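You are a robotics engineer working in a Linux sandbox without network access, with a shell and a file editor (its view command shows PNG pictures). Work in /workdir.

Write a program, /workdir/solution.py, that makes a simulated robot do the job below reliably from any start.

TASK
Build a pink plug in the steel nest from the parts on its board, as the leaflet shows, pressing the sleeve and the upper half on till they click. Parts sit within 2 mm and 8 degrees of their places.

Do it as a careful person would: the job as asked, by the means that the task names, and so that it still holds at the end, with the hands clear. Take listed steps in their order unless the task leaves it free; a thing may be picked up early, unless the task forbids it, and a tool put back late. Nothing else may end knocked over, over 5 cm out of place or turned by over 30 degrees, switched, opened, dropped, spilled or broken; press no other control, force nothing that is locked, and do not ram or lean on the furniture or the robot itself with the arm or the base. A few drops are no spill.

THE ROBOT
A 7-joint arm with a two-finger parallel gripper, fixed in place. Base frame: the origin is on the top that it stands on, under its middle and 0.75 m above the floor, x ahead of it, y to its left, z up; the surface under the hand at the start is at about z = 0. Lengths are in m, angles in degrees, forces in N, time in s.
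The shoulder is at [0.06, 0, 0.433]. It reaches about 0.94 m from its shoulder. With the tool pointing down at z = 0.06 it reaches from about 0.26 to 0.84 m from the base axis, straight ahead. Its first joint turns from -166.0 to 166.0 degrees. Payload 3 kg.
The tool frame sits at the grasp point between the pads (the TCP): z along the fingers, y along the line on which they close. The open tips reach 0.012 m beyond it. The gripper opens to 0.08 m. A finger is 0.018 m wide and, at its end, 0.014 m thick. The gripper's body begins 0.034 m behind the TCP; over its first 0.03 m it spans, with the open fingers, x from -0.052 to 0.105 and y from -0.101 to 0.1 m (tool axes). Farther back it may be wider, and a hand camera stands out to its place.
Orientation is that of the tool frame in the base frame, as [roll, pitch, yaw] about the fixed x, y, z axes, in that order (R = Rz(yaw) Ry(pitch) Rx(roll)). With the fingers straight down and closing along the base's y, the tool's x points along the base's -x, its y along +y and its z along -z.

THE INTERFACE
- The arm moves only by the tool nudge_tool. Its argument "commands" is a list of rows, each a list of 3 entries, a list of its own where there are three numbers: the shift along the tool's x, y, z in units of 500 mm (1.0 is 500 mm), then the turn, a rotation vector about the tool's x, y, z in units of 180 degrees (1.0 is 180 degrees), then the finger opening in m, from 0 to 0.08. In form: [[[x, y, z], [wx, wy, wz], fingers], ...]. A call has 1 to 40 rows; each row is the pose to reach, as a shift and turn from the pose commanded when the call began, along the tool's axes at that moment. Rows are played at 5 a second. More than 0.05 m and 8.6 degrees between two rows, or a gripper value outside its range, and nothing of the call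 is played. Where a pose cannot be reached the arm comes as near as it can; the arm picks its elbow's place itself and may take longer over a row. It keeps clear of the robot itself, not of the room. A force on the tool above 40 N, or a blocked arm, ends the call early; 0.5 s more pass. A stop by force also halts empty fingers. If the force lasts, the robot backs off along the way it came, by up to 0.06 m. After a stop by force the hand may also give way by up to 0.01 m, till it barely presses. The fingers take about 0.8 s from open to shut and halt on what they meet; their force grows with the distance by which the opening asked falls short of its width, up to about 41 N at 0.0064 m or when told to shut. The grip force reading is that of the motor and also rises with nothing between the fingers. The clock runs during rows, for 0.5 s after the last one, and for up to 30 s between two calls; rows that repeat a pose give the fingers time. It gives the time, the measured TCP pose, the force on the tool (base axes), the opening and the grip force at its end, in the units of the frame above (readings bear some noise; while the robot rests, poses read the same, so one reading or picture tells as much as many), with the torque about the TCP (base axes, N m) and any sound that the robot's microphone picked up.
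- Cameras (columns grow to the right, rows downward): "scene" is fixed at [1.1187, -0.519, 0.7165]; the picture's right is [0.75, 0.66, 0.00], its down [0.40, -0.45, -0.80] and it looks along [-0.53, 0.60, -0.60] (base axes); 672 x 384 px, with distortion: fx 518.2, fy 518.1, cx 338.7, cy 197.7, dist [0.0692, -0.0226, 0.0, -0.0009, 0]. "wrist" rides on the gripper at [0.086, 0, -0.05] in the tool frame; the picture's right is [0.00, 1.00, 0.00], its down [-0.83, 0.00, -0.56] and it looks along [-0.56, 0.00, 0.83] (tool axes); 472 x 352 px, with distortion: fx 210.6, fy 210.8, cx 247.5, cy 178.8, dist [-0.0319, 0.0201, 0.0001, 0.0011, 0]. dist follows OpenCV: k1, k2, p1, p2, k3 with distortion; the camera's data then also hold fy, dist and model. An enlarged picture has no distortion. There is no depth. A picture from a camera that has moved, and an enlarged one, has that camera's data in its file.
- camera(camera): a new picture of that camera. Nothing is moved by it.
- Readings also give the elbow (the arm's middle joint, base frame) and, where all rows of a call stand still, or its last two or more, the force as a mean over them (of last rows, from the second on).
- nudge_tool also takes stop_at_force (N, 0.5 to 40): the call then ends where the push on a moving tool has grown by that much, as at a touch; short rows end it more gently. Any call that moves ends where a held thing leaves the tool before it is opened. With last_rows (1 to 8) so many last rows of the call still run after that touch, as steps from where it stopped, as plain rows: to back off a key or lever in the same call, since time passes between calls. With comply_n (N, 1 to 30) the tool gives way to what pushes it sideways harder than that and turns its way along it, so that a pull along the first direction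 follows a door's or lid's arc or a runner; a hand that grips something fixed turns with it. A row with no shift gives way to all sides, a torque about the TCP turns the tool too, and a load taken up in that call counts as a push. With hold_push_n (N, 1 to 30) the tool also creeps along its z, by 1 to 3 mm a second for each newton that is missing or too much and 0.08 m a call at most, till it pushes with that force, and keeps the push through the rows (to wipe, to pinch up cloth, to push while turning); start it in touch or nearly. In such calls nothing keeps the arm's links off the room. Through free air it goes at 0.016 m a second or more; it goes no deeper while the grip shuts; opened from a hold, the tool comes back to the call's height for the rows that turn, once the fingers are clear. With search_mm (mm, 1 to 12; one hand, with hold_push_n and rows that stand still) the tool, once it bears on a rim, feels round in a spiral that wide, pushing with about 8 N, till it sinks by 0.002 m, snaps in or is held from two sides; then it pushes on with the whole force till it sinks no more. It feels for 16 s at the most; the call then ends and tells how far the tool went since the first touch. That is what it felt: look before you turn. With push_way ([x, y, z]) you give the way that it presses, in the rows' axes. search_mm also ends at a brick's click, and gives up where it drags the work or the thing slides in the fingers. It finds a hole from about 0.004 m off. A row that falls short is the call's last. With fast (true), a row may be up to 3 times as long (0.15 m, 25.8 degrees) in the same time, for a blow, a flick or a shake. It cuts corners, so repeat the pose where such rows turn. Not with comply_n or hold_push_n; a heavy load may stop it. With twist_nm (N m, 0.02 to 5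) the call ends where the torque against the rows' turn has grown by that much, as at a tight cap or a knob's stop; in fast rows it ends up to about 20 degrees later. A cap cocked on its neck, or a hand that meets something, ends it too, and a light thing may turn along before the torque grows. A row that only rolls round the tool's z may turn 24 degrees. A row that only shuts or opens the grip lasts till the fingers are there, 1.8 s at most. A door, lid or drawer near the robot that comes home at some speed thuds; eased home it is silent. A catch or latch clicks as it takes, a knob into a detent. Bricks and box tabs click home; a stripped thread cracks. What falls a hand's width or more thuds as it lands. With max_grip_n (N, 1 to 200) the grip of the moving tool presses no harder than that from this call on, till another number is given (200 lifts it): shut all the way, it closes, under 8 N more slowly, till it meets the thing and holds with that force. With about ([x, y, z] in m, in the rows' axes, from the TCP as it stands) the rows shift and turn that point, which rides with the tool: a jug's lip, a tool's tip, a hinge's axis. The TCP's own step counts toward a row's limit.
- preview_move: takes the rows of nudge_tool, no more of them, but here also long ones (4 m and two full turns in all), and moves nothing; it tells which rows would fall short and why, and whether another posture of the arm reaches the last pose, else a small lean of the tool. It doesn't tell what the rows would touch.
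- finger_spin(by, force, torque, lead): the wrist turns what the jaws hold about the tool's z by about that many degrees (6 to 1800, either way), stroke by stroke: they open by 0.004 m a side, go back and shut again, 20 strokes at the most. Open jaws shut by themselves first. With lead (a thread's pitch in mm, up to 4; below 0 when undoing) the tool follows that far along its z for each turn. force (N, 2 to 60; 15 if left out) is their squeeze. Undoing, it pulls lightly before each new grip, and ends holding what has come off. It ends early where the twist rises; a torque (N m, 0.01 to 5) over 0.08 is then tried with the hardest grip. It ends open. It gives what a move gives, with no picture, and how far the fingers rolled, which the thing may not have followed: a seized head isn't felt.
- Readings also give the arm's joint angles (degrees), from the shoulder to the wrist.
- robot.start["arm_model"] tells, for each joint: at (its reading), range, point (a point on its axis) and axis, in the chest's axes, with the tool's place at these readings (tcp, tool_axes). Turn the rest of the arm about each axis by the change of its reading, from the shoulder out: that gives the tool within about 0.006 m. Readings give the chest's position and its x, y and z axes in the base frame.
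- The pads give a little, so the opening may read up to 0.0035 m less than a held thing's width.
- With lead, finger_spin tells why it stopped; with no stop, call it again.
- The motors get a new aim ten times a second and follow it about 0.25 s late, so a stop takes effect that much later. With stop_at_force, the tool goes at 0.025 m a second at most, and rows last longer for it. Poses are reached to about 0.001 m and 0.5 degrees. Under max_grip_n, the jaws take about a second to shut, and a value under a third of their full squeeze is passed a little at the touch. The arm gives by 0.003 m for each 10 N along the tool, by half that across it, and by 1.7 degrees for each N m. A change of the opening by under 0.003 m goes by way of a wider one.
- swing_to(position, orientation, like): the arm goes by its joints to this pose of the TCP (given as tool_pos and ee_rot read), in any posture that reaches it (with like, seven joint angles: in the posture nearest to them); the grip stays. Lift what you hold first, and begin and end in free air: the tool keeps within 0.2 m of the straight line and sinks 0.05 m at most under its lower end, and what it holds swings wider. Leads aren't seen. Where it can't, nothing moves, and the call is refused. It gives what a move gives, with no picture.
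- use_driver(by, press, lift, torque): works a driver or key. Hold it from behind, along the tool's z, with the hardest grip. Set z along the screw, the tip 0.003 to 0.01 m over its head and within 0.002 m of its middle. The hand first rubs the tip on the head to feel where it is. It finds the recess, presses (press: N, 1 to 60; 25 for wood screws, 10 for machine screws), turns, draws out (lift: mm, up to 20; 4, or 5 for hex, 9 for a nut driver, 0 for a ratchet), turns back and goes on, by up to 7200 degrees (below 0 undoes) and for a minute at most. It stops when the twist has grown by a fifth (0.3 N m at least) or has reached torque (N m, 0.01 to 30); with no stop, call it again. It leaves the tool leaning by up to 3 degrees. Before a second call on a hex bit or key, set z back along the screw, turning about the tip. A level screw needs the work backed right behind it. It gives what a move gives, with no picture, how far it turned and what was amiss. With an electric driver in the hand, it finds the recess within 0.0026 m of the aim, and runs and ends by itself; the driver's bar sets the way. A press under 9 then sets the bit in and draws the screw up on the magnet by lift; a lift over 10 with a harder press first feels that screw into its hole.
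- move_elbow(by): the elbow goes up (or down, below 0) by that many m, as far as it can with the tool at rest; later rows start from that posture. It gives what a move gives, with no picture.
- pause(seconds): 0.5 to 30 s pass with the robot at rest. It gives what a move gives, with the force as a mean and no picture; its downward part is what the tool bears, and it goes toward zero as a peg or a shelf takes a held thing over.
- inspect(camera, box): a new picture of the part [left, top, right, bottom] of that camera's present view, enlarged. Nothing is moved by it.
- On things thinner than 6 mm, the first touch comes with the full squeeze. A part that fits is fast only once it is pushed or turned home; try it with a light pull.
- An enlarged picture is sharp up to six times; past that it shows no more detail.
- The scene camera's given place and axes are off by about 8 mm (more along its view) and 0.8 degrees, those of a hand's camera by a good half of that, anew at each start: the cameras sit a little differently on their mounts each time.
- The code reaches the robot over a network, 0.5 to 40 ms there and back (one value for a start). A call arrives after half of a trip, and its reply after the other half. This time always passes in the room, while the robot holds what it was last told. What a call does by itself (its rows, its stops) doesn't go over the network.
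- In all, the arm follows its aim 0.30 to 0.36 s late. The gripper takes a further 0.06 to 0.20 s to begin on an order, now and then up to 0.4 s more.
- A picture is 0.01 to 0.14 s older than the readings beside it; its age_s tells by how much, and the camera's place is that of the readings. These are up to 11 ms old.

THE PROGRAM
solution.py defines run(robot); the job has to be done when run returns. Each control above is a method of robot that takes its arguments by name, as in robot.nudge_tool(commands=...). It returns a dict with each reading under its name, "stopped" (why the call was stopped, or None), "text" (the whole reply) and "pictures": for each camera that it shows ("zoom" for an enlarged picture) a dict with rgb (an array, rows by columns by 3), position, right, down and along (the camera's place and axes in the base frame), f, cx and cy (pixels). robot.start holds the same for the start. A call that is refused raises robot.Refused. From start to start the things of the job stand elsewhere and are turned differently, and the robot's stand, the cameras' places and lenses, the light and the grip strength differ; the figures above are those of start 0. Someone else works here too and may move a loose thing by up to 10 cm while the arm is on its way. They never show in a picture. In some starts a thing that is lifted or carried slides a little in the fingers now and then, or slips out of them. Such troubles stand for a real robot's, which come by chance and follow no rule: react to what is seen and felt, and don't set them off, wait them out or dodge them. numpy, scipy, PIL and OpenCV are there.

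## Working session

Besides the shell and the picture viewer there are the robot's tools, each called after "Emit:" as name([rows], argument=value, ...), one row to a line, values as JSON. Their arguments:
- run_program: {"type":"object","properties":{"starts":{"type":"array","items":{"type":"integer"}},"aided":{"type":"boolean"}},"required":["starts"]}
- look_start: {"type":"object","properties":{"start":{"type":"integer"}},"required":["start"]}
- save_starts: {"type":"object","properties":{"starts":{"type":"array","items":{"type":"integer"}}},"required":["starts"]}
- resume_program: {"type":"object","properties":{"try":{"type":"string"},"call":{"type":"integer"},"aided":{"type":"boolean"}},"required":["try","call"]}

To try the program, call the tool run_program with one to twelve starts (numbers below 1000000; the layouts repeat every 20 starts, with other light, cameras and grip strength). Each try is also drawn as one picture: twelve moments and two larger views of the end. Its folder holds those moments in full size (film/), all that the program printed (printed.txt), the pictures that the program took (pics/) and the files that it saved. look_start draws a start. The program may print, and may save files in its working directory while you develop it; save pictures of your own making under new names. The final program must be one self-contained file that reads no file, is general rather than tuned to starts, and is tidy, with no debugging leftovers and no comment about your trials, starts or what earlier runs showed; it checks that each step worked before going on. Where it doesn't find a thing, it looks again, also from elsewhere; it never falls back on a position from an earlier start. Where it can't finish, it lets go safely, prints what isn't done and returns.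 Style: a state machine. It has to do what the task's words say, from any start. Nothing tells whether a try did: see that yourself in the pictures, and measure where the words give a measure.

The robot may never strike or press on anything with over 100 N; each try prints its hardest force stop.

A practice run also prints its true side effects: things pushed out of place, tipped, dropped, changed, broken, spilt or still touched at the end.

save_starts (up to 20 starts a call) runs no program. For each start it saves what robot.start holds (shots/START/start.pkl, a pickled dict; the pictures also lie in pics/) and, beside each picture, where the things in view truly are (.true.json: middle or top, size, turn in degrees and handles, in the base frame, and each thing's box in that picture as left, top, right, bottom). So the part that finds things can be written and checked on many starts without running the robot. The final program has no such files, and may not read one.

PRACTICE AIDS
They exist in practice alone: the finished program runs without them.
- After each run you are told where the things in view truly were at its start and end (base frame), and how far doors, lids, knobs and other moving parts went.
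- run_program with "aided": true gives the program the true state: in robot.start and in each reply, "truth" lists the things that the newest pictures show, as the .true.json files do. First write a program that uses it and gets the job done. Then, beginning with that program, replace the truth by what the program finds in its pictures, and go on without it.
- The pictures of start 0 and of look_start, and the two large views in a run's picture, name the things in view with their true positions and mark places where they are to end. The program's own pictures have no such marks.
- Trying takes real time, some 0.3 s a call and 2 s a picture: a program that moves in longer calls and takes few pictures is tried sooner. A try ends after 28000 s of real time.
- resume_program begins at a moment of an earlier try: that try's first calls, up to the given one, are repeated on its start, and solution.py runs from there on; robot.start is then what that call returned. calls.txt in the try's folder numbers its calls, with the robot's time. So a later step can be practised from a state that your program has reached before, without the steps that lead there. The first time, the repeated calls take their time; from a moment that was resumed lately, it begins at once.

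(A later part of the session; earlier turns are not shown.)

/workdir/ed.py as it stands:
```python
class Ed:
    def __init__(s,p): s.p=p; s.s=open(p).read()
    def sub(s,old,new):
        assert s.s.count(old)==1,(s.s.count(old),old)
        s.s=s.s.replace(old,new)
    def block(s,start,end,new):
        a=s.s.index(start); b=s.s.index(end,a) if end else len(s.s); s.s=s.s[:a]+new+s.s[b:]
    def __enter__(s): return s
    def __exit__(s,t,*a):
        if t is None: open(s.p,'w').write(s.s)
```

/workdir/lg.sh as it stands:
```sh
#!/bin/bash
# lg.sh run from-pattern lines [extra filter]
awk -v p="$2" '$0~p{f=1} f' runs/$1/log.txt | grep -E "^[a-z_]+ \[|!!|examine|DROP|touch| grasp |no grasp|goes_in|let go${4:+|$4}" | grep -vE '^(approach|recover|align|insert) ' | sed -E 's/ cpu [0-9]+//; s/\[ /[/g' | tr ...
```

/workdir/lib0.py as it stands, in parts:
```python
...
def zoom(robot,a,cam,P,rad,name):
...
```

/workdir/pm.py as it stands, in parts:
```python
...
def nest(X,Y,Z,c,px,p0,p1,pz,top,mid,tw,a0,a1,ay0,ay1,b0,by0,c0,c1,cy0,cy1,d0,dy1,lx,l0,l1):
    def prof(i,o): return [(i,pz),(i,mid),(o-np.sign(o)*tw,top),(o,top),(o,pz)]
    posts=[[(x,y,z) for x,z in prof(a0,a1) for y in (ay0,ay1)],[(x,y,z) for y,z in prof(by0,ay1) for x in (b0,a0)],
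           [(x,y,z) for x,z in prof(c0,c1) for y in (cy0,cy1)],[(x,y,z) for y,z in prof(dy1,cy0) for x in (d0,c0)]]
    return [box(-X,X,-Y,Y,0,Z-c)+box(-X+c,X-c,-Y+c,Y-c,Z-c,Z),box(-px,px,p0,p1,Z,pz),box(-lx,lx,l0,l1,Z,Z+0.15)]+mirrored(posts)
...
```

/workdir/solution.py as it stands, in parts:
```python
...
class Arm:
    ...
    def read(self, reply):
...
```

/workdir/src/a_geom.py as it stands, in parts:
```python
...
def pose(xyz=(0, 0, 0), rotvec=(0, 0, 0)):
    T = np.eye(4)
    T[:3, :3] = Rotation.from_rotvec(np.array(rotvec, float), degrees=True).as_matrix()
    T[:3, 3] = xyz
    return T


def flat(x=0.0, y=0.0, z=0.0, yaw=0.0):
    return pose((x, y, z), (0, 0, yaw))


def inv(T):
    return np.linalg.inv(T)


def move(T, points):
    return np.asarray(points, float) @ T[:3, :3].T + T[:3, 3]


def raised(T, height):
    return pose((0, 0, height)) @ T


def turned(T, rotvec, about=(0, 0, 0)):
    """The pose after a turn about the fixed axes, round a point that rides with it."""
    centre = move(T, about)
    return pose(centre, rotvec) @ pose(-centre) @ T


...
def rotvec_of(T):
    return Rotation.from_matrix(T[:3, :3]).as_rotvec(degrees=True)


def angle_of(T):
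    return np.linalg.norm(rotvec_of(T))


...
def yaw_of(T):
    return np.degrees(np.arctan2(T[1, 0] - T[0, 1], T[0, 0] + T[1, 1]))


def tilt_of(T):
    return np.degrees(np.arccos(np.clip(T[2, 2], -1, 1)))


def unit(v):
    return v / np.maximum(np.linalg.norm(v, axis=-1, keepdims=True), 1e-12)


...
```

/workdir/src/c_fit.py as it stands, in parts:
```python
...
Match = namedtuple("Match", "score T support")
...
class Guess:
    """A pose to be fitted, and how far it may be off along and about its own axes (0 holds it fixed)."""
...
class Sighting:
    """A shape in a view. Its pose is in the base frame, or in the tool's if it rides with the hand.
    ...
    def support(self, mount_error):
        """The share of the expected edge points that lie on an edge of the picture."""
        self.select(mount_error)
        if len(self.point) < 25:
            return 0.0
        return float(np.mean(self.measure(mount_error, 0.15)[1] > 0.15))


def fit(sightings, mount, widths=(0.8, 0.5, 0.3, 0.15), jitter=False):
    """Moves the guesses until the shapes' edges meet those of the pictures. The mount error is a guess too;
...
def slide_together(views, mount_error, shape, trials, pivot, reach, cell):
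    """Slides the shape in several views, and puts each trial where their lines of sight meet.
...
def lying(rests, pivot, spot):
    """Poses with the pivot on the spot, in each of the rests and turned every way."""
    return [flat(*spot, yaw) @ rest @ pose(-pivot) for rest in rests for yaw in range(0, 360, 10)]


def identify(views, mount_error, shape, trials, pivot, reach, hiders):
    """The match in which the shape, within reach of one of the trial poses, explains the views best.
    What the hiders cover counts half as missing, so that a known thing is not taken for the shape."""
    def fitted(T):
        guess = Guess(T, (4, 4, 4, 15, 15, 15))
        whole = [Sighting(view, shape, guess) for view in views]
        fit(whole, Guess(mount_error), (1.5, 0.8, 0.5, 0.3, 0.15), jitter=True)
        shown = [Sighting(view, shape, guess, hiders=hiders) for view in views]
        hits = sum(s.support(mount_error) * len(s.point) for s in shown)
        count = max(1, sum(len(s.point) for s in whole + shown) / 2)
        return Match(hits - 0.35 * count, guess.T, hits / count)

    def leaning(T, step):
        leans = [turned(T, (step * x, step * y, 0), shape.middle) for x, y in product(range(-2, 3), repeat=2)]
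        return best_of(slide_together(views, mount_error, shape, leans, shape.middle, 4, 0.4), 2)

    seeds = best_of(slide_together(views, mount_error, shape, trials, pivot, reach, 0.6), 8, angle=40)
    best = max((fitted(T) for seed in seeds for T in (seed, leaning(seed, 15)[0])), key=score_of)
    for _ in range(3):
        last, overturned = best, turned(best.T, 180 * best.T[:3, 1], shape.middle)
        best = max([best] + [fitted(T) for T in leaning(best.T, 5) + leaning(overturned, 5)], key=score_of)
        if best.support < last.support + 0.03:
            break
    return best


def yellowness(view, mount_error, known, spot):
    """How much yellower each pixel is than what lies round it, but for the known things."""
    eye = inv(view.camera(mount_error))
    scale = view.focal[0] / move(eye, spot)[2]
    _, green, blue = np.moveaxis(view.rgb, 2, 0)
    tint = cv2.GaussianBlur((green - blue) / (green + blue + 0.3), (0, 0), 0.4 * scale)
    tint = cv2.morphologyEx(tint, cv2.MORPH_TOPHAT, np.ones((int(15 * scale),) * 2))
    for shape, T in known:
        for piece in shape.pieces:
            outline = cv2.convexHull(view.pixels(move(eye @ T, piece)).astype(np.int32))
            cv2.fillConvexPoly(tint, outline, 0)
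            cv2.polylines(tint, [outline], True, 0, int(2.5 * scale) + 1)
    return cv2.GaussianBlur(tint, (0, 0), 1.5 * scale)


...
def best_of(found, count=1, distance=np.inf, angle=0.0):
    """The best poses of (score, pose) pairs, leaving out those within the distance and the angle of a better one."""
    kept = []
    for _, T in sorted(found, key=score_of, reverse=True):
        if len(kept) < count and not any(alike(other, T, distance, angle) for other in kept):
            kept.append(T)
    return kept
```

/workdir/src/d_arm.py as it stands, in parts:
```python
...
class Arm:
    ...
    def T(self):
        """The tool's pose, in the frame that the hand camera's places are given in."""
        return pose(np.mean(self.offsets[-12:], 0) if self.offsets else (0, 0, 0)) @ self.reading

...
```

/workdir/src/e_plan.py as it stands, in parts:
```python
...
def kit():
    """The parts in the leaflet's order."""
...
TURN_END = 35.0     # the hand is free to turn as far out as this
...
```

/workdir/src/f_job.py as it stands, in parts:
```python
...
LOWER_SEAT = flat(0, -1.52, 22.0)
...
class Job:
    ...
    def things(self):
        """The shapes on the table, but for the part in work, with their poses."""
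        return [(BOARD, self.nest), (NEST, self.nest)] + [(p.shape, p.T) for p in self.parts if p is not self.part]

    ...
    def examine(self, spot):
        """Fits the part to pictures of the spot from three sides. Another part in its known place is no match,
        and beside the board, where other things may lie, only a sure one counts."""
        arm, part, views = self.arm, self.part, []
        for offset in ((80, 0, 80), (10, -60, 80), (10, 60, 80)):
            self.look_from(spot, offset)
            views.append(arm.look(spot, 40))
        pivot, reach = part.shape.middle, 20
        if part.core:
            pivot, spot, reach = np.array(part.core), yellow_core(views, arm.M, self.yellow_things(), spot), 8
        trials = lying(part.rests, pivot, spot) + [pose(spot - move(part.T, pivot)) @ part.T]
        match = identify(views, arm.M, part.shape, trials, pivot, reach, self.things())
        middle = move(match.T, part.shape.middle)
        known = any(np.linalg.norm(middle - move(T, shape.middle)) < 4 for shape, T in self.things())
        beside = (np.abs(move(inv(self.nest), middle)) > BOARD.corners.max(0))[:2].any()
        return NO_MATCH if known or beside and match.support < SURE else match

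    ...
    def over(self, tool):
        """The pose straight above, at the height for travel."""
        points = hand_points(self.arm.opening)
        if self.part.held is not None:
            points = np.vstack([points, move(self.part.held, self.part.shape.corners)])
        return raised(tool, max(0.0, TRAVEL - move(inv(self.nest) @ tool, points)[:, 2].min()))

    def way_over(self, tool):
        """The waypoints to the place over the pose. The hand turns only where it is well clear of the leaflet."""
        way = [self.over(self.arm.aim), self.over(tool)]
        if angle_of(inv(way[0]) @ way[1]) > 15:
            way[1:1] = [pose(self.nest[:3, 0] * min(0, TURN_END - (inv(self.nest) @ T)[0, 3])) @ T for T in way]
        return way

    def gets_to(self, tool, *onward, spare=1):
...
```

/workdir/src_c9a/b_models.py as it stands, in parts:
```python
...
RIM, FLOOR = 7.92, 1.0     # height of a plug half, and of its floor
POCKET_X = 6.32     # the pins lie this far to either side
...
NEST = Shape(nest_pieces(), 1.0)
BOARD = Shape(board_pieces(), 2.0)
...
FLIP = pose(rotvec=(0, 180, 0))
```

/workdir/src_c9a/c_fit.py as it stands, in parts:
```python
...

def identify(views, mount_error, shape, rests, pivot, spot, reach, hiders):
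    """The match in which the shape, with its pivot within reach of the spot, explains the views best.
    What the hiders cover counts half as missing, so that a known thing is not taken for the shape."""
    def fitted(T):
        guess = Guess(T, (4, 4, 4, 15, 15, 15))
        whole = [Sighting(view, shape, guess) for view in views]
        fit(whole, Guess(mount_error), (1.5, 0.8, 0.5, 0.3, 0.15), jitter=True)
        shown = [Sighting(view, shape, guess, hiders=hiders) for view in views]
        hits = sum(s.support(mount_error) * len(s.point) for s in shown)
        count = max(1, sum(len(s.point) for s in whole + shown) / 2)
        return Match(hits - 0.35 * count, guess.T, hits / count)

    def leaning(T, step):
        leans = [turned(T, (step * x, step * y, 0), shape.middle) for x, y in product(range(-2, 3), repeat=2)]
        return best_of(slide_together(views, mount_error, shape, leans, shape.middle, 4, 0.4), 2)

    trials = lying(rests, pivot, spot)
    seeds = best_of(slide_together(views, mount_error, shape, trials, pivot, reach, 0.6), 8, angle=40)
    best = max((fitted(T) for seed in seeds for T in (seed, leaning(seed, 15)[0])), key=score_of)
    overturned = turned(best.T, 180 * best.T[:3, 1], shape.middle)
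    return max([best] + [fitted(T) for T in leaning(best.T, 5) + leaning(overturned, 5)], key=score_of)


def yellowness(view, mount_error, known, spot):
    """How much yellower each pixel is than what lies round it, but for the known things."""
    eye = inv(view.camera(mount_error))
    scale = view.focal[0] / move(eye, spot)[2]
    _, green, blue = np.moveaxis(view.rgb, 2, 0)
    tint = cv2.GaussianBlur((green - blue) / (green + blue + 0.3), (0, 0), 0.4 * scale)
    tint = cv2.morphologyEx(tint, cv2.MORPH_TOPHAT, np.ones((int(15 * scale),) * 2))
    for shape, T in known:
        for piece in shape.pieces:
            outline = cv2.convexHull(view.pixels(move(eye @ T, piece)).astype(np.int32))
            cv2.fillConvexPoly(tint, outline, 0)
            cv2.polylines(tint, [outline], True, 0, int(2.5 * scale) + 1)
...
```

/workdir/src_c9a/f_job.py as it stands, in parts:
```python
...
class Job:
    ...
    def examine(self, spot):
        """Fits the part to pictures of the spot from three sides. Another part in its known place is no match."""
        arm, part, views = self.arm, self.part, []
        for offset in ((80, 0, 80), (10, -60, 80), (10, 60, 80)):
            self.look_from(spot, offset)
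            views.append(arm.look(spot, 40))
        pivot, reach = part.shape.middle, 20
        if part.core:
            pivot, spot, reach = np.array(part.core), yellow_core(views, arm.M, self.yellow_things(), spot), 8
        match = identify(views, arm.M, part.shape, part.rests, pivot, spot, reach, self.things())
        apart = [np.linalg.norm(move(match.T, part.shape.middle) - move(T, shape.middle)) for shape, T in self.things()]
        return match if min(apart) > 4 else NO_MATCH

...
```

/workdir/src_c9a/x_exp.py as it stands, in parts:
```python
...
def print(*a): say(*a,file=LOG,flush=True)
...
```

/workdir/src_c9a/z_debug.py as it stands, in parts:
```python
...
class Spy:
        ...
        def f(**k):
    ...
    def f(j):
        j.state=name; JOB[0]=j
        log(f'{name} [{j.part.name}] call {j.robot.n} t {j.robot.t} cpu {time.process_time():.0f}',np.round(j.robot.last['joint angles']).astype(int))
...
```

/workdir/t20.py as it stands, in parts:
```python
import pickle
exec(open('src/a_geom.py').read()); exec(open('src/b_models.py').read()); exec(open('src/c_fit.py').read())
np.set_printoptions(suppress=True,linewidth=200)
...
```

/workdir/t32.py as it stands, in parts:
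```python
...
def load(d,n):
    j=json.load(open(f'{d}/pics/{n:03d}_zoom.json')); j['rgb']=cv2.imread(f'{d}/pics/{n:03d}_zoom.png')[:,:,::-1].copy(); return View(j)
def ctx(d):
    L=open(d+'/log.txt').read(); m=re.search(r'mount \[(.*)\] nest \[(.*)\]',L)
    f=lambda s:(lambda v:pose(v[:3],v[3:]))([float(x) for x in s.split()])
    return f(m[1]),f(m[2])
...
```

View /workdir/runs/047_start55/film.png

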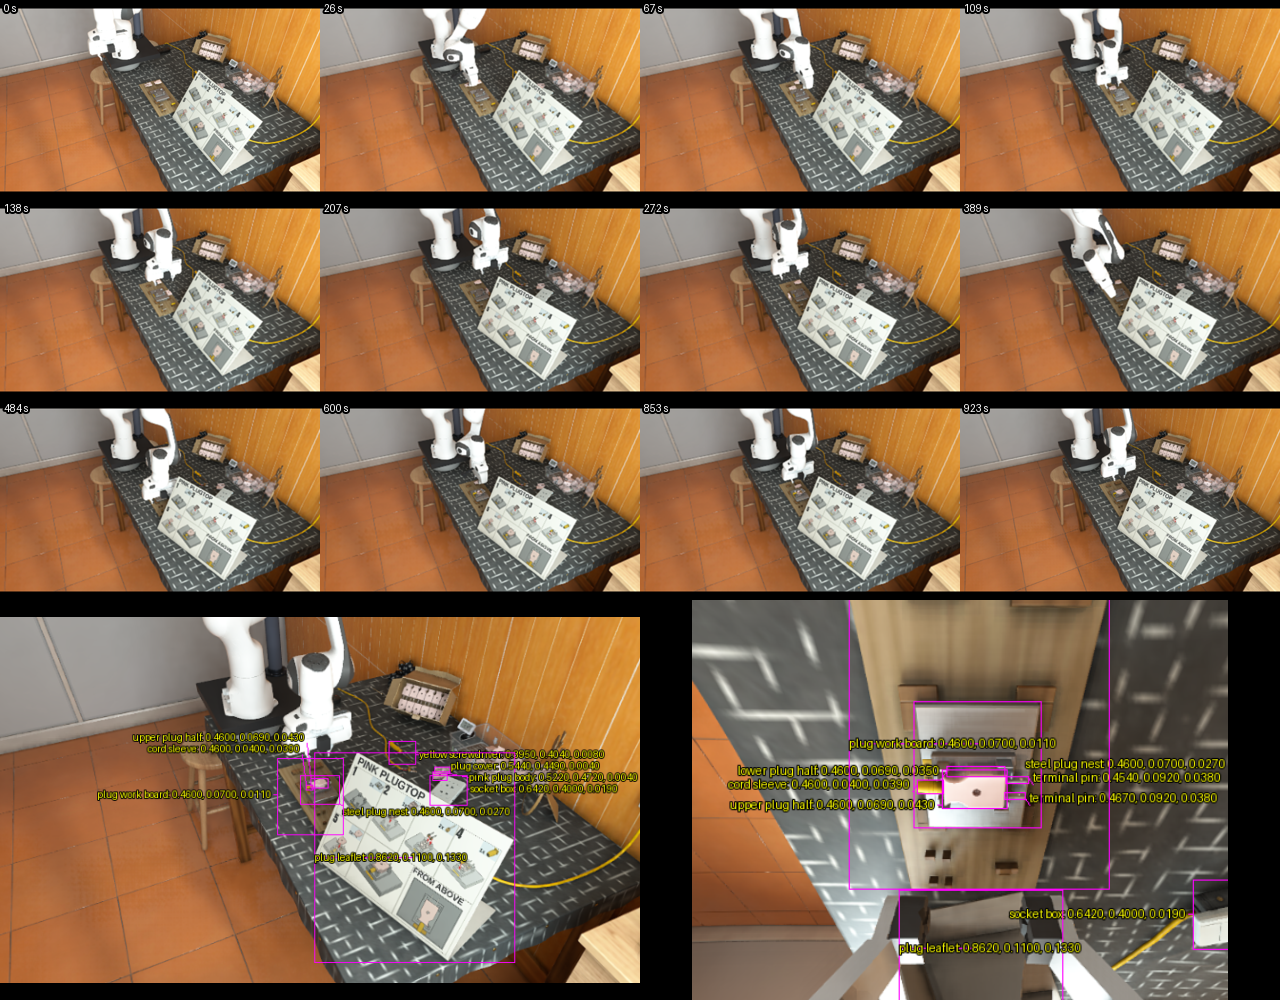

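```bash
cd /workdir && python3 - <<'E'
from ed import Ed
with Ed('src/f_job.py') as e:
    e.sub('''        """The waypoints to the place over the pose. The hand turns only where it is well clear of the leaflet."""
        way = [self.over(self.arm.aim), self.over(tool)]
        if angle_of(inv(way[0]) @ way[1]) > 15:
            way[1:1] = [pose(self.nest[:3, 0] * min(0, TURN_END - (inv(self.nest) @ T)[0, 3])) @ T for T in way]
        return way
''','''        """The waypoints to the place over the pose. The hand turns only upright and well clear of the leaflet."""
        way = [self.over(self.arm.aim), self.over(tool)]
        if angle_of(inv(way[0]) @ way[1]) > 15:
            backs = [pose(self.nest[:3, 0] * min(0, TURN_END - (inv(self.nest) @ T)[0, 3])) for T in way]
            way[1:1] = [self.over(back @ flat(*T[:3, 3], yaw_of(T @ FLIP)) @ FLIP) for back, T in zip(backs, way)]
        return way
''')
E
W=190 ./lg.sh 047_start55 '^grasp .upper' 150 'held|SHORT' | uniq | head -70
```

```text
grasp [upper half] call 378 t 595.1 [26 31 -8 163 -18 -14 -54]
 grasp 0.5 axis [1. 0. 0.] 27.3 direct True open 37.3 [-115.47 41.92 24.37 0.08 -0.07 90.01]
carry [upper half] call 389 t 610.4 [26 31 -8 163 -18 -14 -54]
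 held 82 [-0.08 -0.33 0.01 0.12 0.11 -0.44] 0.86 bite 2.45 gap 27.4 vs seat 
 call 392 612.9 F [1.07, 0.54, -1.11] z 0.0641 gap 0.0091 None stopped in row 8: the held thing left the tool; the commande
!! upper half, carry: it has slipped out of the fingers
search [upper half] call 394 t 615.7 [ 4 31 1 148 -24 1 -60]
 examine [-88. 29. 3.] -> [-87.69 28.51 8.88 0.27 -174.49 -0.83] tilt 5 634 0.65
 examine [-23. -37. 18.] -> [ -3.56 -18.97 33.74 -138.91 -65.23 70.24] tilt 50 171 0.43
 examine [9. 46. 3.] -> [ 9.33 53. 3.88 0.4 179.19 -9.09] tilt 6 -213 0.22
 examine [-23. 37. 17.] -> [-18.88 18.99 33.7 128.11 1.64 116.59] tilt 85 78 0.39
 examine [26. 37. 17.] -> [27.8 27.12 15.48 126.94 125.49 0.02] tilt 2 7 0.35
 examine [-3. -2. 33.] -> [-12.85 7.34 24.34 3.37 87.74 17.88] tilt 93 56 0.38
 examine [-127. 69. 3.] -> [-118.64 54.97 14.17 129.31 -2.05 -123.3 ] tilt 87 -114 0.31
 examine [-126. 39. 7.] -> [-126.53 39.16 -3.54 123.14 1.37 130.29] tilt 93 -27 0.33
 examine [-74. 79. -5.] -> [-74.67 63.45 -2.61 111.08 -109.64 28.31] tilt 30 -230 0.18
 examine: known part
review [upper half] call 509 t 824.6 [17 28 -6 147 33 6 -21]
grasp [upper half] call 525 t 849.4 [13 33 0 147 34 0 -21]
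 grasp 3.6 axis [0. 1. 0.] 42.7 direct True open 52.7 [-86.8 28.43 18.12 0.54 5.51 0.18]
carry [upper half] call 538 t 869.2 [15 29 9 157 38 -3 -15]
 held 93 [1.35 0.03 -0.2 1.19 -3.46 0.75] 0.66 bite -0.9 gap 42.5 vs seat 
 held 95 [0.14 -0.02 -0.18 -0.05 0.44 -0.04] 0.81 bite -0.72 gap 42.5 vs seat [0.13 -0.32 -7.92 0.08 0.59 0.11]
 held 97 [-0.02 0.01 0.03 0.06 -0.06 0.07] 0.81 bite -0.77 gap 42.5 vs seat [-0.02 0.53 -8.07 -0.13 -0.12 0.32]
 held 99 [-0. -0. -0. 0.02 0.01 -0. ] 0.79 bite -0.77 gap 42.5 vs seat [-0.3 -0.04 -8.22 -0.11 -0.14 -0.25]
 goes_in False h 4.94 pred 1.87 1.87 [-0.77 -0.23 -4.94 -0.03 -0.12 -0.2 ] [-0.36 0.09 2.54] False
 goes_in True h 2.44 pred 1.87 1.87 [-0.58 -0.03 -2.44 0.07 -0.12 -0.11] [-0.95 0.58 2.95] False
 let go at [-0.43 -1.76 40.2 0.38 179.97 -0.34] vs seat [-0.58 -0.03 -2.44 0.07 -0.12 -0.11] [-0.95 0.58 2.95] False
push_home [upper half] call 565 t 903.4 [18 32 -2 145 31 6 -16]
 touch [-0.41 -1.76 52.52 -0.04 0.05 0.55] at [-0.13 -1.74 51.28 0.16 0.15 0.56] [-0.18 -0.37 1.24]
check [upper half] call 575 t 921.0 [17 32 -1 146 32 1 -16]
leave [upper half] call 576 t 921.0 [17 32 -1 146 32 1 -16]
```

```bash
cd /workdir && python3 - <<'E'
from ed import Ed
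with Ed('src/c_fit.py') as e:
    e.block('def identify(','def yellowness(','''def identify(views, mount_error, shape, rests, pivot, spot, reach, hiders):
    """The match in which the shape, with its pivot within reach of the spot, explains the views best.
    What the hiders cover counts half as missing, so that a known thing is not taken for the shape."""
    def fitted(T, turn=15.0):
        guess = Guess(T, (4, 4, 4, turn, turn, turn))
        whole = [Sighting(view, shape, guess) for view in views]
        fit(whole, Guess(mount_error), (1.5, 0.8, 0.5, 0.3, 0.15), jitter=True)
        shown = [Sighting(view, shape, guess, hiders=hiders) for view in views]
        hits = sum(s.support(mount_error) * len(s.point) for s in shown)
        count = max(1, sum(len(s.point) for s in whole + shown) / 2)
        return Match(hits - 0.35 * count, guess.T, hits / count)

    def leaning(T, step):
        leans = [turned(T, (step * x, step * y, 0), shape.middle) for x, y in product(range(-2, 3), repeat=2)]
        return best_of(slide_together(views, mount_error, shape, leans, shape.middle, 4, 0.4), 2)

    def levelled(T):
        off = min((T @ inv(rest) for rest in rests), key=tilt_of)
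        level = turned(T, tilt_of(off) * unit(np.cross(off[:3, 2], (0, 0, 1))), shape.middle)
        return [fitted(raised(level, height), 0.2) for height in (-1, 0, 1)]

    trials = lying(rests, pivot, spot)
    seeds = best_of(slide_together(views, mount_error, shape, trials, pivot, reach, 0.6), 8, angle=40)
    best = max((fitted(T) for seed in seeds for T in (seed, leaning(seed, 15)[0])), key=score_of)
    for _ in range(3):
        last, overturned = best, turned(best.T, 180 * best.T[:3, 1], shape.middle)
        others = [fitted(T) for T in leaning(best.T, 5) + leaning(overturned, 5)] + levelled(best.T)
        best = max([best] + others, key=score_of)
        if best.support < last.support + 0.03:
            break
    return best


''')
with Ed('src/f_job.py') as e:
    e.sub('''        trials = lying(part.rests, pivot, spot) + [pose(spot - move(part.T, pivot)) @ part.T]
        match = identify(views, arm.M, part.shape, trials, pivot, reach, self.things())
''','''        match = identify(views, arm.M, part.shape, part.rests, pivot, spot, reach, self.things())
''')
E
./build.sh a_geom b_models c_fit d_arm e_plan f_job && cat > t33.py <<'E'
from t32 import *
def go(d,k,after,spot):
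    M,N=ctx(d); parts=kit()
    for i,p in enumerate(parts): p.T=N@LOWER_SEAT@p.seat if i<k else N@p.home
    part=parts[k]; things=[(BOARD,N),(NEST,N)]+[(p.shape,p.T) for p in parts if p is not part]
    ns=sorted(int(f.split('/')[-1].split('_')[0]) for f in glob.glob(d+'/pics/*zoom.json'))
    z={n:json.load(open(f'{d}/pics/{n:03d}_zoom.json'))['position'][2] for n in ns}
    tiles=[n for n in ns if 0.235<z[n]<0.26]
    t0=tiles[after]; ns=[n for n in ns if n>t0][:3]
    t=time.time(); views=[load(d,n) for n in ns]; spot=move(N,spot)
    m=identify(views,M,part.shape,part.rests,part.shape.middle,spot,20,things)
    T=inv(N)@m.T; print(len(tiles),ns,T[:3,3],rotvec_of(T),round(m.score),round(m.support,2),round(time.time()-t))
go('runs/047_start55',0,0,(-84,-10,3))
go('runs/046_start55',0,0,(-84,-10,3))
go('runs/046_start55',0,1,(-84,-10,3))
go('runs/047_start55',4,6,(-88,29,3))
go('runs/046_start60',4,2,(-29,12,17))
E
python3 t33.py
```

```text
12 [83, 86, 89] [-84.97 -10.19   8.19] [  -8.29 -179.75    0.03] 914 0.81 18
6 [54, 57, 60] [-84.39 -10.13   8.62] [  -7.97 -174.03   -1.21] 698 0.68 15
6 [82, 85, 88] [-84.93 -10.16   8.14] [  -8.33 -179.77   -0.15] 856 0.78 19
12 [486, 489, 492] [-87.53  28.26   8.15] [   0.26 -179.88   -0.06] 974 0.83 15
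135 [307, 310, 313] [-33.43  13.37  29.35] [ -4.97 135.14   1.83] 929 0.79 13
```

```bash
cd /workdir && python3 - <<'E'
from ed import Ed
with Ed('src/c_fit.py') as e:
    e.sub('''        return [fitted(raised(level, height), 0.2) for height in (-1, 0, 1)]
''','''        slid, = best_of(slide_together(views, mount_error, shape, [level], shape.middle, 4, 0.3))
        return [fitted(T, 0.2) for T in (level, slid, raised(level, -1.5))]
''')
E
./build.sh a_geom b_models c_fit d_arm e_plan f_job && python3 t33.py
```

```text
12 [83, 86, 89] [-84.97 -10.19   8.19] [  -8.29 -179.75    0.03] 912 0.81 18
6 [54, 57, 60] [-84.86 -10.08   7.92] [  -8.36 -179.77   -0.04] 704 0.72 18
6 [82, 85, 88] [-84.93 -10.16   8.13] [  -8.33 -179.77   -0.15] 855 0.78 18
12 [486, 489, 492] [-87.53  28.26   8.15] [   0.26 -179.88   -0.07] 974 0.83 15
135 [307, 310, 313] [-33.43  13.37  29.35] [ -4.97 135.14   1.83] 929 0.79 13
```

```bash
cd /workdir && awk 'length>120{print FILENAME":"FNR": "length}' src/[a-f]_*.py; python3 - <<'E'
import re,ast
s=open('solution.py').read(); t=ast.parse(s)
names=set()
for n in ast.walk(t):
    if isinstance(n,(ast.FunctionDef,ast.ClassDef)): names.add(n.name)
    if isinstance(n,ast.Name) and isinstance(n.ctx,ast.Store): names.add(n.id)
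    if isinstance(n,ast.Attribute) and isinstance(n.ctx,ast.Store): names.add(n.attr)
    if isinstance(n,ast.arg): names.add(n.arg)
    if isinstance(n,ast.alias): names.add((n.asname or n.name))
print([n for n in sorted(names) if len(re.findall(r'\b'+re.escape(n)+r'\b',s))<2])
print(len(s.split('\n')))
E
awk 'length>120{print FILENAME":"FNR": "$0}' src/[a-f]_*.py
```

```text
src/b_models.py:33: 124
src/b_models.py:84: 125
['run']
1668
src/b_models.py:33:     back = [(POCKET_X + x, y, z) for y, z in ((7.6, FLOOR), (7.6, 3.3), (6.42, 4.67), (6.42, FLOOR)) for x in (-4.63, 4.63)]
src/b_models.py:84:     upper = [(x, 0, z) for x in (2.13, 8.8) for z in (-5.15, 1.41)] + [(x, 1.46, z) for x in (0, 8.8) for z in (-5.15, 3.62)]
```

```bash
cd /workdir && python3 - <<'E'
from ed import Ed
with Ed('src/b_models.py') as e:
    e.sub('''    back = [(POCKET_X + x, y, z) for y, z in ((7.6, FLOOR), (7.6, 3.3), (6.42, 4.67), (6.42, FLOOR)) for x in (-4.63, 4.63)]
''','''    back = [(POCKET_X + x, y, z) for y, z in ((7.6, FLOOR), (7.6, 3.3), (6.42, 4.67), (6.42, FLOOR))
            for x in (-4.63, 4.63)]
''')
    e.sub('''    upper = [(x, 0, z) for x in (2.13, 8.8) for z in (-5.15, 1.41)] + [(x, 1.46, z) for x in (0, 8.8) for z in (-5.15, 3.62)]
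''','''    upper = [(x, 0, z) for x in (2.13, 8.8) for z in (-5.15, 1.41)]
    upper += [(x, 1.46, z) for x in (0, 8.8) for z in (-5.15, 3.62)]
''')
E
rm -rf src_c9a; cp -r src src_c9a; ./build.sh a_geom b_models c_fit d_arm e_plan f_job z_debug x_slip
```

```text
(no output)
```

Emit:
run_program(starts=[202,203,211,212,213,205])

```text
start 202: the program ran to its end; ended at 457 s after 386 calls; force stops 0; side effects: none; picture: runs/048_start202/film.png
truly, at the start (base frame, m): lower plug half middle [0.295, -0.006, 0.023], turned 0.0 degrees; terminal pin middle [0.506, -0.014, 0.024], turned 0.0 degrees; terminal pin middle [0.548, -0.014, 0.024], turned 0.0 degrees; cord sleeve middle [0.525, 0.055, 0.024], turned 0.0 degrees; upper plug half middle [0.295, 0.059, 0.023], turned 0.0 degrees; steel plug nest middle [0.41, 0.02, 0.027], turned 0.0 degrees; plug work board middle [0.41, 0.02, 0.011], turned 0.0 degrees
truly, at the end (base frame, m): lower plug half middle [0.41, 0.019, 0.035], turned 0.0 degrees; terminal pin middle [0.416, 0.041, 0.038], turned 0.0 degrees; terminal pin middle [0.403, 0.042, 0.038], turned 0.0 degrees; cord sleeve middle [0.41, -0.01, 0.039], turned 0.0 degrees; upper plug half middle [0.41, 0.019, 0.043], turned 0.0 degrees; steel plug nest middle [0.41, 0.02, 0.027], turned 0.0 degrees; plug work board middle [0.41, 0.02, 0.011], turned 0.0 degrees; plug pin middle [0.434, 0.336, 0.002], turned -122.0 degrees; plug pin middle [0.418, 0.346, 0.002], turned 81.0 degrees; yellow screwdriver middle [0.345, 0.354, 0.008], turned 4.0 degrees; socket box middle [0.592, 0.35, 0.019], turned 28.0 degrees; plug leaflet middle [0.81, 0.02, 0.133], turned 1.0 degrees; plug cover middle [0.494, 0.399, 0.004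], turned 150.0 degrees; pink plug body middle [0.472, 0.422, 0.004], turned -22.0 degrees
truly, parts that move: carton lock tab turns from 0 (shut) to 120 (open) degrees: 165 at the start, 165 to 165 on the way, 165 at the end; wide carton flap turns from 0 (shut) to 120 (open) degrees: 214 at the start, 214 to 214 on the way, 214 at the end
first pin, carry: the fingers do not hold it
sleeve, carry: it has slipped out of the fingers
sleeve, grasp: a finger met something

start 203: the program ran to its end; ended at 868 s after 554 calls; force stops 0; side effects: none; picture: runs/048_start203/film.png
truly, at the start (base frame, m): lower plug half middle [0.239, -0.178, 0.023], turned -45.0 degrees; terminal pin middle [0.383, -0.333, 0.024], turned -45.0 degrees; terminal pin middle [0.413, -0.362, 0.024], turned -45.0 degrees; cord sleeve middle [0.445, -0.297, 0.024], turned -45.0 degrees; upper plug half middle [0.285, -0.132, 0.023], turned -45.0 degrees; steel plug nest middle [0.34, -0.24, 0.027], turned -45.0 degrees; plug work board middle [0.34, -0.24, 0.011], turned -45.0 degrees
truly, at the end (base frame, m): lower plug half middle [0.339, -0.241, 0.035], turned -45.0 degrees; terminal pin middle [0.359, -0.229, 0.038], turned -46.0 degrees; terminal pin middle [0.35, -0.221, 0.038], turned -46.0 degrees; cord sleeve middle [0.318, -0.262, 0.039], turned -45.0 degrees; upper plug half middle [0.339, -0.241, 0.043], turned -45.0 degrees; steel plug nest middle [0.34, -0.24, 0.027], turned -45.0 degrees; plug work board middle [0.34, -0.24, 0.011], turned -45.0 degrees; plug pin middle [0.58, -0.034, 0.002], turned -167.0 degrees; plug pin middle [0.575, -0.015, 0.002], turned 36.0 degrees; yellow screwdriver middle [0.53, 0.042, 0.008],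 turned -41.0 degrees; socket box middle [0.702, -0.135, 0.019], turned -16.0 degrees; plug leaflet middle [0.662, -0.471, 0.133], turned -42.0 degrees; plug cover middle [0.667, -0.031, 0.004], turned 105.0 degrees; pink plug body middle [0.668, 0.0, 0.004], turned -67.0 degrees
truly, parts that move: carton lock tab turns from 0 (shut) to 120 (open) degrees: 165 at the start, 165 to 165 on the way, 165 at the end; wide carton flap turns from 0 (shut) to 120 (open) degrees: 214 at the start, 214 to 214 on the way, 214 at the end
lower half, carry: the fingers do not hold it
lower half, carry: it has slipped out of the fingers
second pin, carry: the fingers do not hold it
sleeve, carry: the fingers do not hold it

start 211: the program ran to its end; ended at 1097 s after 868 calls; force stops 0; side effects: none; picture: runs/048_start211/film.png
truly, at the start (base frame, m): lower plug half middle [0.169, -0.178, 0.023], turned -45.0 degrees; terminal pin middle [0.312, -0.333, 0.024], turned -45.0 degrees; terminal pin middle [0.342, -0.362, 0.024], turned -45.0 degrees; cord sleeve middle [0.375, -0.297, 0.024], turned -45.0 degrees; upper plug half middle [0.215, -0.132, 0.023], turned -45.0 degrees; socket box middle [0.631, -0.135, 0.019], turned -16.0 degrees; plug pin middle [0.509, -0.034, 0.002], turned -167.0 degrees; stripped lead end middle [0.467, -0.033, 0.003], turned -30.0 degrees; plug pin middle [0.505, -0.015, 0.002], turned 36.0 degrees; plug cover middle [0.596, -0.031, 0.004], turned 105.0 degrees; steel plug nest middle [0.269, -0.24, 0.027], turned -45.0 degrees; pink plug body middle [0.597, 0.0, 0.004], turned -67.0 degrees; plug leaflet middle [0.592, -0.486, 0.133], turned -49.0 degrees; plug work board middle [0.269, -0.24, 0.011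], turned -45.0 degrees; yellow screwdriver middle [0.459, 0.042, 0.008], turned -41.0 degrees; handled pink plug middle [0.706, 0.049, 0.022], turned -48.0 degrees
truly, at the end (base frame, m): lower plug half middle [0.268, -0.242, 0.035], turned -45.0 degrees; terminal pin middle [0.288, -0.231, 0.038], turned -45.0 degrees; terminal pin middle [0.279, -0.222, 0.038], turned -44.0 degrees; cord sleeve middle [0.247, -0.263, 0.039], turned -46.0 degrees; upper plug half middle [0.268, -0.242, 0.043], turned -45.0 degrees; steel plug nest middle [0.269, -0.24, 0.027], turned -45.0 degrees; plug work board middle [0.269, -0.24, 0.011], turned -45.0 degrees; plug pin middle [0.509, -0.034, 0.002], turned -167.0 degrees; plug pin middle [0.505, -0.015, 0.002], turned 36.0 degrees; yellow screwdriver middle [0.459, 0.042, 0.008], turned -41.0 degrees; socket box middle [0.631, -0.135, 0.019], turned -16.0 degrees; plug leaflet middle [0.592, -0.486, 0.133], turned -49.0 degrees; plug cover middle [0.596, -0.031, 0.004], turned 105.0 degrees; pink plug body middle [0.597, 0.0, 0.004], turned -67.0 degrees
truly, parts that move: carton lock tab turns from 0 (shut) to 120 (open) degrees: 165 at the start, 165 to 165 on the way, 165 at the end; wide carton flap turns from 0 (shut) to 120 (open) degrees: 214 at the start, 214 to 214 on the way, 214 at the end
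lower half, approach: the arm fell short
lower half, search: the arm fell short
first pin, carry: the fingers do not hold it
upper half, drag: the hand cannot get at it
upper half, search: the arm fell short
upper half, search: the arm fell short
upper half, drag: the hand cannot get at it
upper half, search: the arm fell short
upper half, search: the arm fell short

start 212: the program ran to its end; ended at 1366 s after 985 calls; force stops 0; side effects: none; picture: runs/048_start212/film.png
truly, at the start (base frame, m): lower plug half middle [0.213, 0.275, 0.023], turned 45.0 degrees; terminal pin middle [0.368, 0.418, 0.024], turned 45.0 degrees; terminal pin middle [0.398, 0.448, 0.024], turned 45.0 degrees; cord sleeve middle [0.333, 0.48, 0.024], turned 45.0 degrees; upper plug half middle [0.167, 0.321, 0.023], turned 45.0 degrees; yellow screwdriver middle [-0.006, 0.565, 0.008], turned 49.0 degrees; plug pin middle [0.051, 0.611, 0.002], turned 126.0 degrees; plug pin middle [0.07, 0.615, 0.002], turned -77.0 degrees; narrow carton flap middle [-0.176, 0.658, 0.115], turned to 103.0 degrees (shut 0.0, open 120.0); carton lock tab middle [-0.172, 0.567, 0.053], turned to 165.0 degrees (shut 0.0, open 120.0); plug cover middle [0.067, 0.702, 0.004], turned -165.0 degrees; pink plug body middle [0.036, 0.703, 0.004], turned 23.0 degrees; wide carton flap middle [-0.249, 0.459, 0.091], turned to 214.0 degrees (shut 0.0, open 120.0); steel plug nest middle [0.276, 0.375, 0.027], turned 45.0 degrees; plug work board middle [0.276, 0.375, 0.011], turned 45.0 degrees; plug cover middle [-0.265, 0.563, 0.095], turned -103.0 degrees
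truly, at the end (base frame, m): lower plug half middle [0.277, 0.374, 0.035], turned 45.0 degrees; terminal pin middle [0.266, 0.394, 0.038], turned 45.0 degrees; terminal pin middle [0.257, 0.385, 0.038], turned 45.0 degrees; cord sleeve middle [0.298, 0.354, 0.039], turned 45.0 degrees; upper plug half middle [0.277, 0.374, 0.043], turned 45.0 degrees; steel plug nest middle [0.276, 0.375, 0.027], turned 45.0 degrees; plug work board middle [0.276, 0.375, 0.011], turned 45.0 degrees; plug pin middle [0.07, 0.615, 0.002], turned -77.0 degrees; plug pin middle [0.051, 0.611, 0.002], turned 126.0 degrees; yellow screwdriver middle [-0.006, 0.565, 0.008], turned 49.0 degrees; socket box middle [0.171, 0.737, 0.019], turned 73.0 degrees; plug leaflet middle [0.568, 0.651, 0.133], turned 52.0 degrees; plug cover middle [0.067, 0.702, 0.004], turned -165.0 degrees; pink plug body middle [0.036, 0.703, 0.004], turned 23.0 degrees
truly, parts that move: narrow carton flap turns from 0 (shut) to 120 (open) degrees: 103 at the start, 103 to 103 on the way, 103 at the end; carton lock tab turns from 0 (shut) to 120 (open) degrees: 165 at the start, 165 to 165 on the way, 165 at the end; wide carton flap turns from 0 (shut) to 120 (open) degrees: 214 at the start, 214 to 214 on the way, 214 at the end; red wire root turns from -90 (shut) to 90 (open) degrees: -0 at the start, -0 to -0 on the way, -0 at the end; white wire root turns from -90 (shut) to 90 (open) degrees: -0 at the start, -0 to -0 on the way, -0 at the end; red wire turns from -90 (shut) to 90 (open) degrees: -0 at the start, -0 to -0 on the way, -0 at the end; white wire turns from -90 (shut) to 90 (open) degrees: -0 at the start, -0 to -0 on the way, -0 at the end; terminal screw turns from 720 (shut) to 0 (open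) degrees: 720 at the start, 720 to 720 on the way, 720 at the end
lower half, carry: the fingers do not hold it
lower half, set_down: it has slipped out of the fingers
first pin, carry: the fingers do not hold it
second pin, carry: the fingers do not hold it
second pin, grasp: the fingers do not hold it
second pin, grasp: a finger met something
second pin, grasp: a finger met something
second pin, grasp: a finger met something
second pin, grasp: a finger met something
upper half, carry: the fingers do not hold it

start 213: the program ran to its end; ended at 549 s after 376 calls; force stops 0; side effects: none; picture: runs/048_start213/film.png
truly, at the start (base frame, m): lower plug half middle [0.345, -0.006, 0.023], turned 0.0 degrees; terminal pin middle [0.556, -0.014, 0.024], turned 0.0 degrees; terminal pin middle [0.598, -0.014, 0.024], turned 0.0 degrees; cord sleeve middle [0.575, 0.055, 0.024], turned 0.0 degrees; upper plug half middle [0.345, 0.059, 0.023], turned 0.0 degrees; steel plug nest middle [0.46, 0.02, 0.027], turned 0.0 degrees; plug work board middle [0.46, 0.02, 0.011], turned 0.0 degrees
truly, at the end (base frame, m): lower plug half middle [0.461, 0.018, 0.035], turned 0.0 degrees; terminal pin middle [0.467, 0.041, 0.038], turned 1.0 degrees; terminal pin middle [0.454, 0.041, 0.038], turned 1.0 degrees; cord sleeve middle [0.461, -0.011, 0.039], turned 0.0 degrees; upper plug half middle [0.461, 0.018, 0.043], turned 0.0 degrees; steel plug nest middle [0.46, 0.02, 0.027], turned 0.0 degrees; plug work board middle [0.46, 0.02, 0.011], turned 0.0 degrees; yellow screwdriver middle [0.395, 0.354, 0.008], turned 4.0 degrees; socket box middle [0.642, 0.35, 0.019], turned 28.0 degrees; plug leaflet middle [0.852, 0.083, 0.133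], turned -2.0 degrees
truly, parts that move: carton lock tab turns from 0 (shut) to 120 (open) degrees: 165 at the start, 165 to 165 on the way, 165 at the end; wide carton flap turns from 0 (shut) to 120 (open) degrees: 214 at the start, 214 to 214 on the way, 214 at the end
sleeve, carry: the fingers do not hold it
upper half, carry: the fingers do not hold it
upper half, align: it has slipped out of the fingers

start 205: the program ran to its end; ended at 1108 s after 852 calls; force stops 0; side effects: none; picture: runs/048_start205/film.png
truly, at the start (base frame, m): lower plug half middle [0.345, 0.044, 0.023], turned 0.0 degrees; terminal pin middle [0.556, 0.036, 0.024], turned 0.0 degrees; terminal pin middle [0.598, 0.036, 0.024], turned 0.0 degrees; cord sleeve middle [0.575, 0.105, 0.024], turned 0.0 degrees; upper plug half middle [0.345, 0.109, 0.023], turned 0.0 degrees; steel plug nest middle [0.46, 0.07, 0.027], turned 0.0 degrees; plug work board middle [0.46, 0.07, 0.011], turned 0.0 degrees; hex nut middle [0.489, 0.346, 0.001], turned 15.0 degrees; stripped lead end middle [0.454, 0.357, 0.003], turned 15.0 degrees; red wire root middle [0.465, 0.361, 0.003], turned to -0.0 degrees (shut -90.0, open 90.0); white wire root middle [0.462, 0.365, 0.003], turned to -0.0 degrees (shut -90.0, open 90.0); red wire middle [0.473, 0.37, 0.003], turned to -0.0 degrees (shut -90.0, open 90.0); white wire middle [0.466, 0.377, 0.003], turned to -0.0 degrees (shut -90.0, open 90.0); plug pin middle [0.484, 0.386, 0.002], turned -122.0 degrees; plug pin middle [0.468, 0.396, 0.002], turned 81.0 degrees; socket box middle [0.642, 0.4, 0.019], turned 28.0 degrees
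truly, at the end (base frame, m): lower plug half middle [0.461, 0.069, 0.035], turned 1.0 degrees; terminal pin middle [0.467, 0.091, 0.038], turned 0.0 degrees; terminal pin middle [0.455, 0.091, 0.038], turned 0.0 degrees; cord sleeve middle [0.576, 0.105, 0.024], turned 2.0 degrees; upper plug half middle [0.345, 0.109, 0.023], turned 0.0 degrees; steel plug nest middle [0.461, 0.07, 0.027], turned 0.0 degrees; plug work board middle [0.46, 0.07, 0.011], turned 0.0 degrees; plug leaflet middle [0.86, 0.154, 0.133], turned 7.0 degrees; socket box middle [0.642, 0.4, 0.019], turned 28.0 degrees
truly, parts that move: red wire root turns from -90 (shut) to 90 (open) degrees: -0 at the start, -0 to -0 on the way, -0 at the end; white wire root turns from -90 (shut) to 90 (open) degrees: -0 at the start, -0 to -0 on the way, -0 at the end; red wire turns from -90 (shut) to 90 (open) degrees: -0 at the start, -0 to -0 on the way, -0 at the end; white wire turns from -90 (shut) to 90 (open) degrees: -0 at the start, -0 to -0 on the way, -0 at the end; carton lock tab turns from 0 (shut) to 120 (open) degrees: 165 at the start, 165 to 165 on the way, 165 at the end; wide carton flap turns from 0 (shut) to 120 (open) degrees: 214 at the start, 214 to 214 on the way, 214 at the end
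lower half, carry: the fingers do not hold it
sleeve, carry: the fingers do not hold it
sleeve, grasp: a finger met something
sleeve, insert: it does not go in
sleeve, insert: it does not go in
sleeve, insert: it does not go in
sleeve, insert: it does not go in
sleeve, insert: it does not go in
sleeve, insert: it does not go in
sleeve, insert: it does not go in
sleeve, insert: it does not go in
sleeve, insert: it does not go in
Not in place: sleeve, upper half
```

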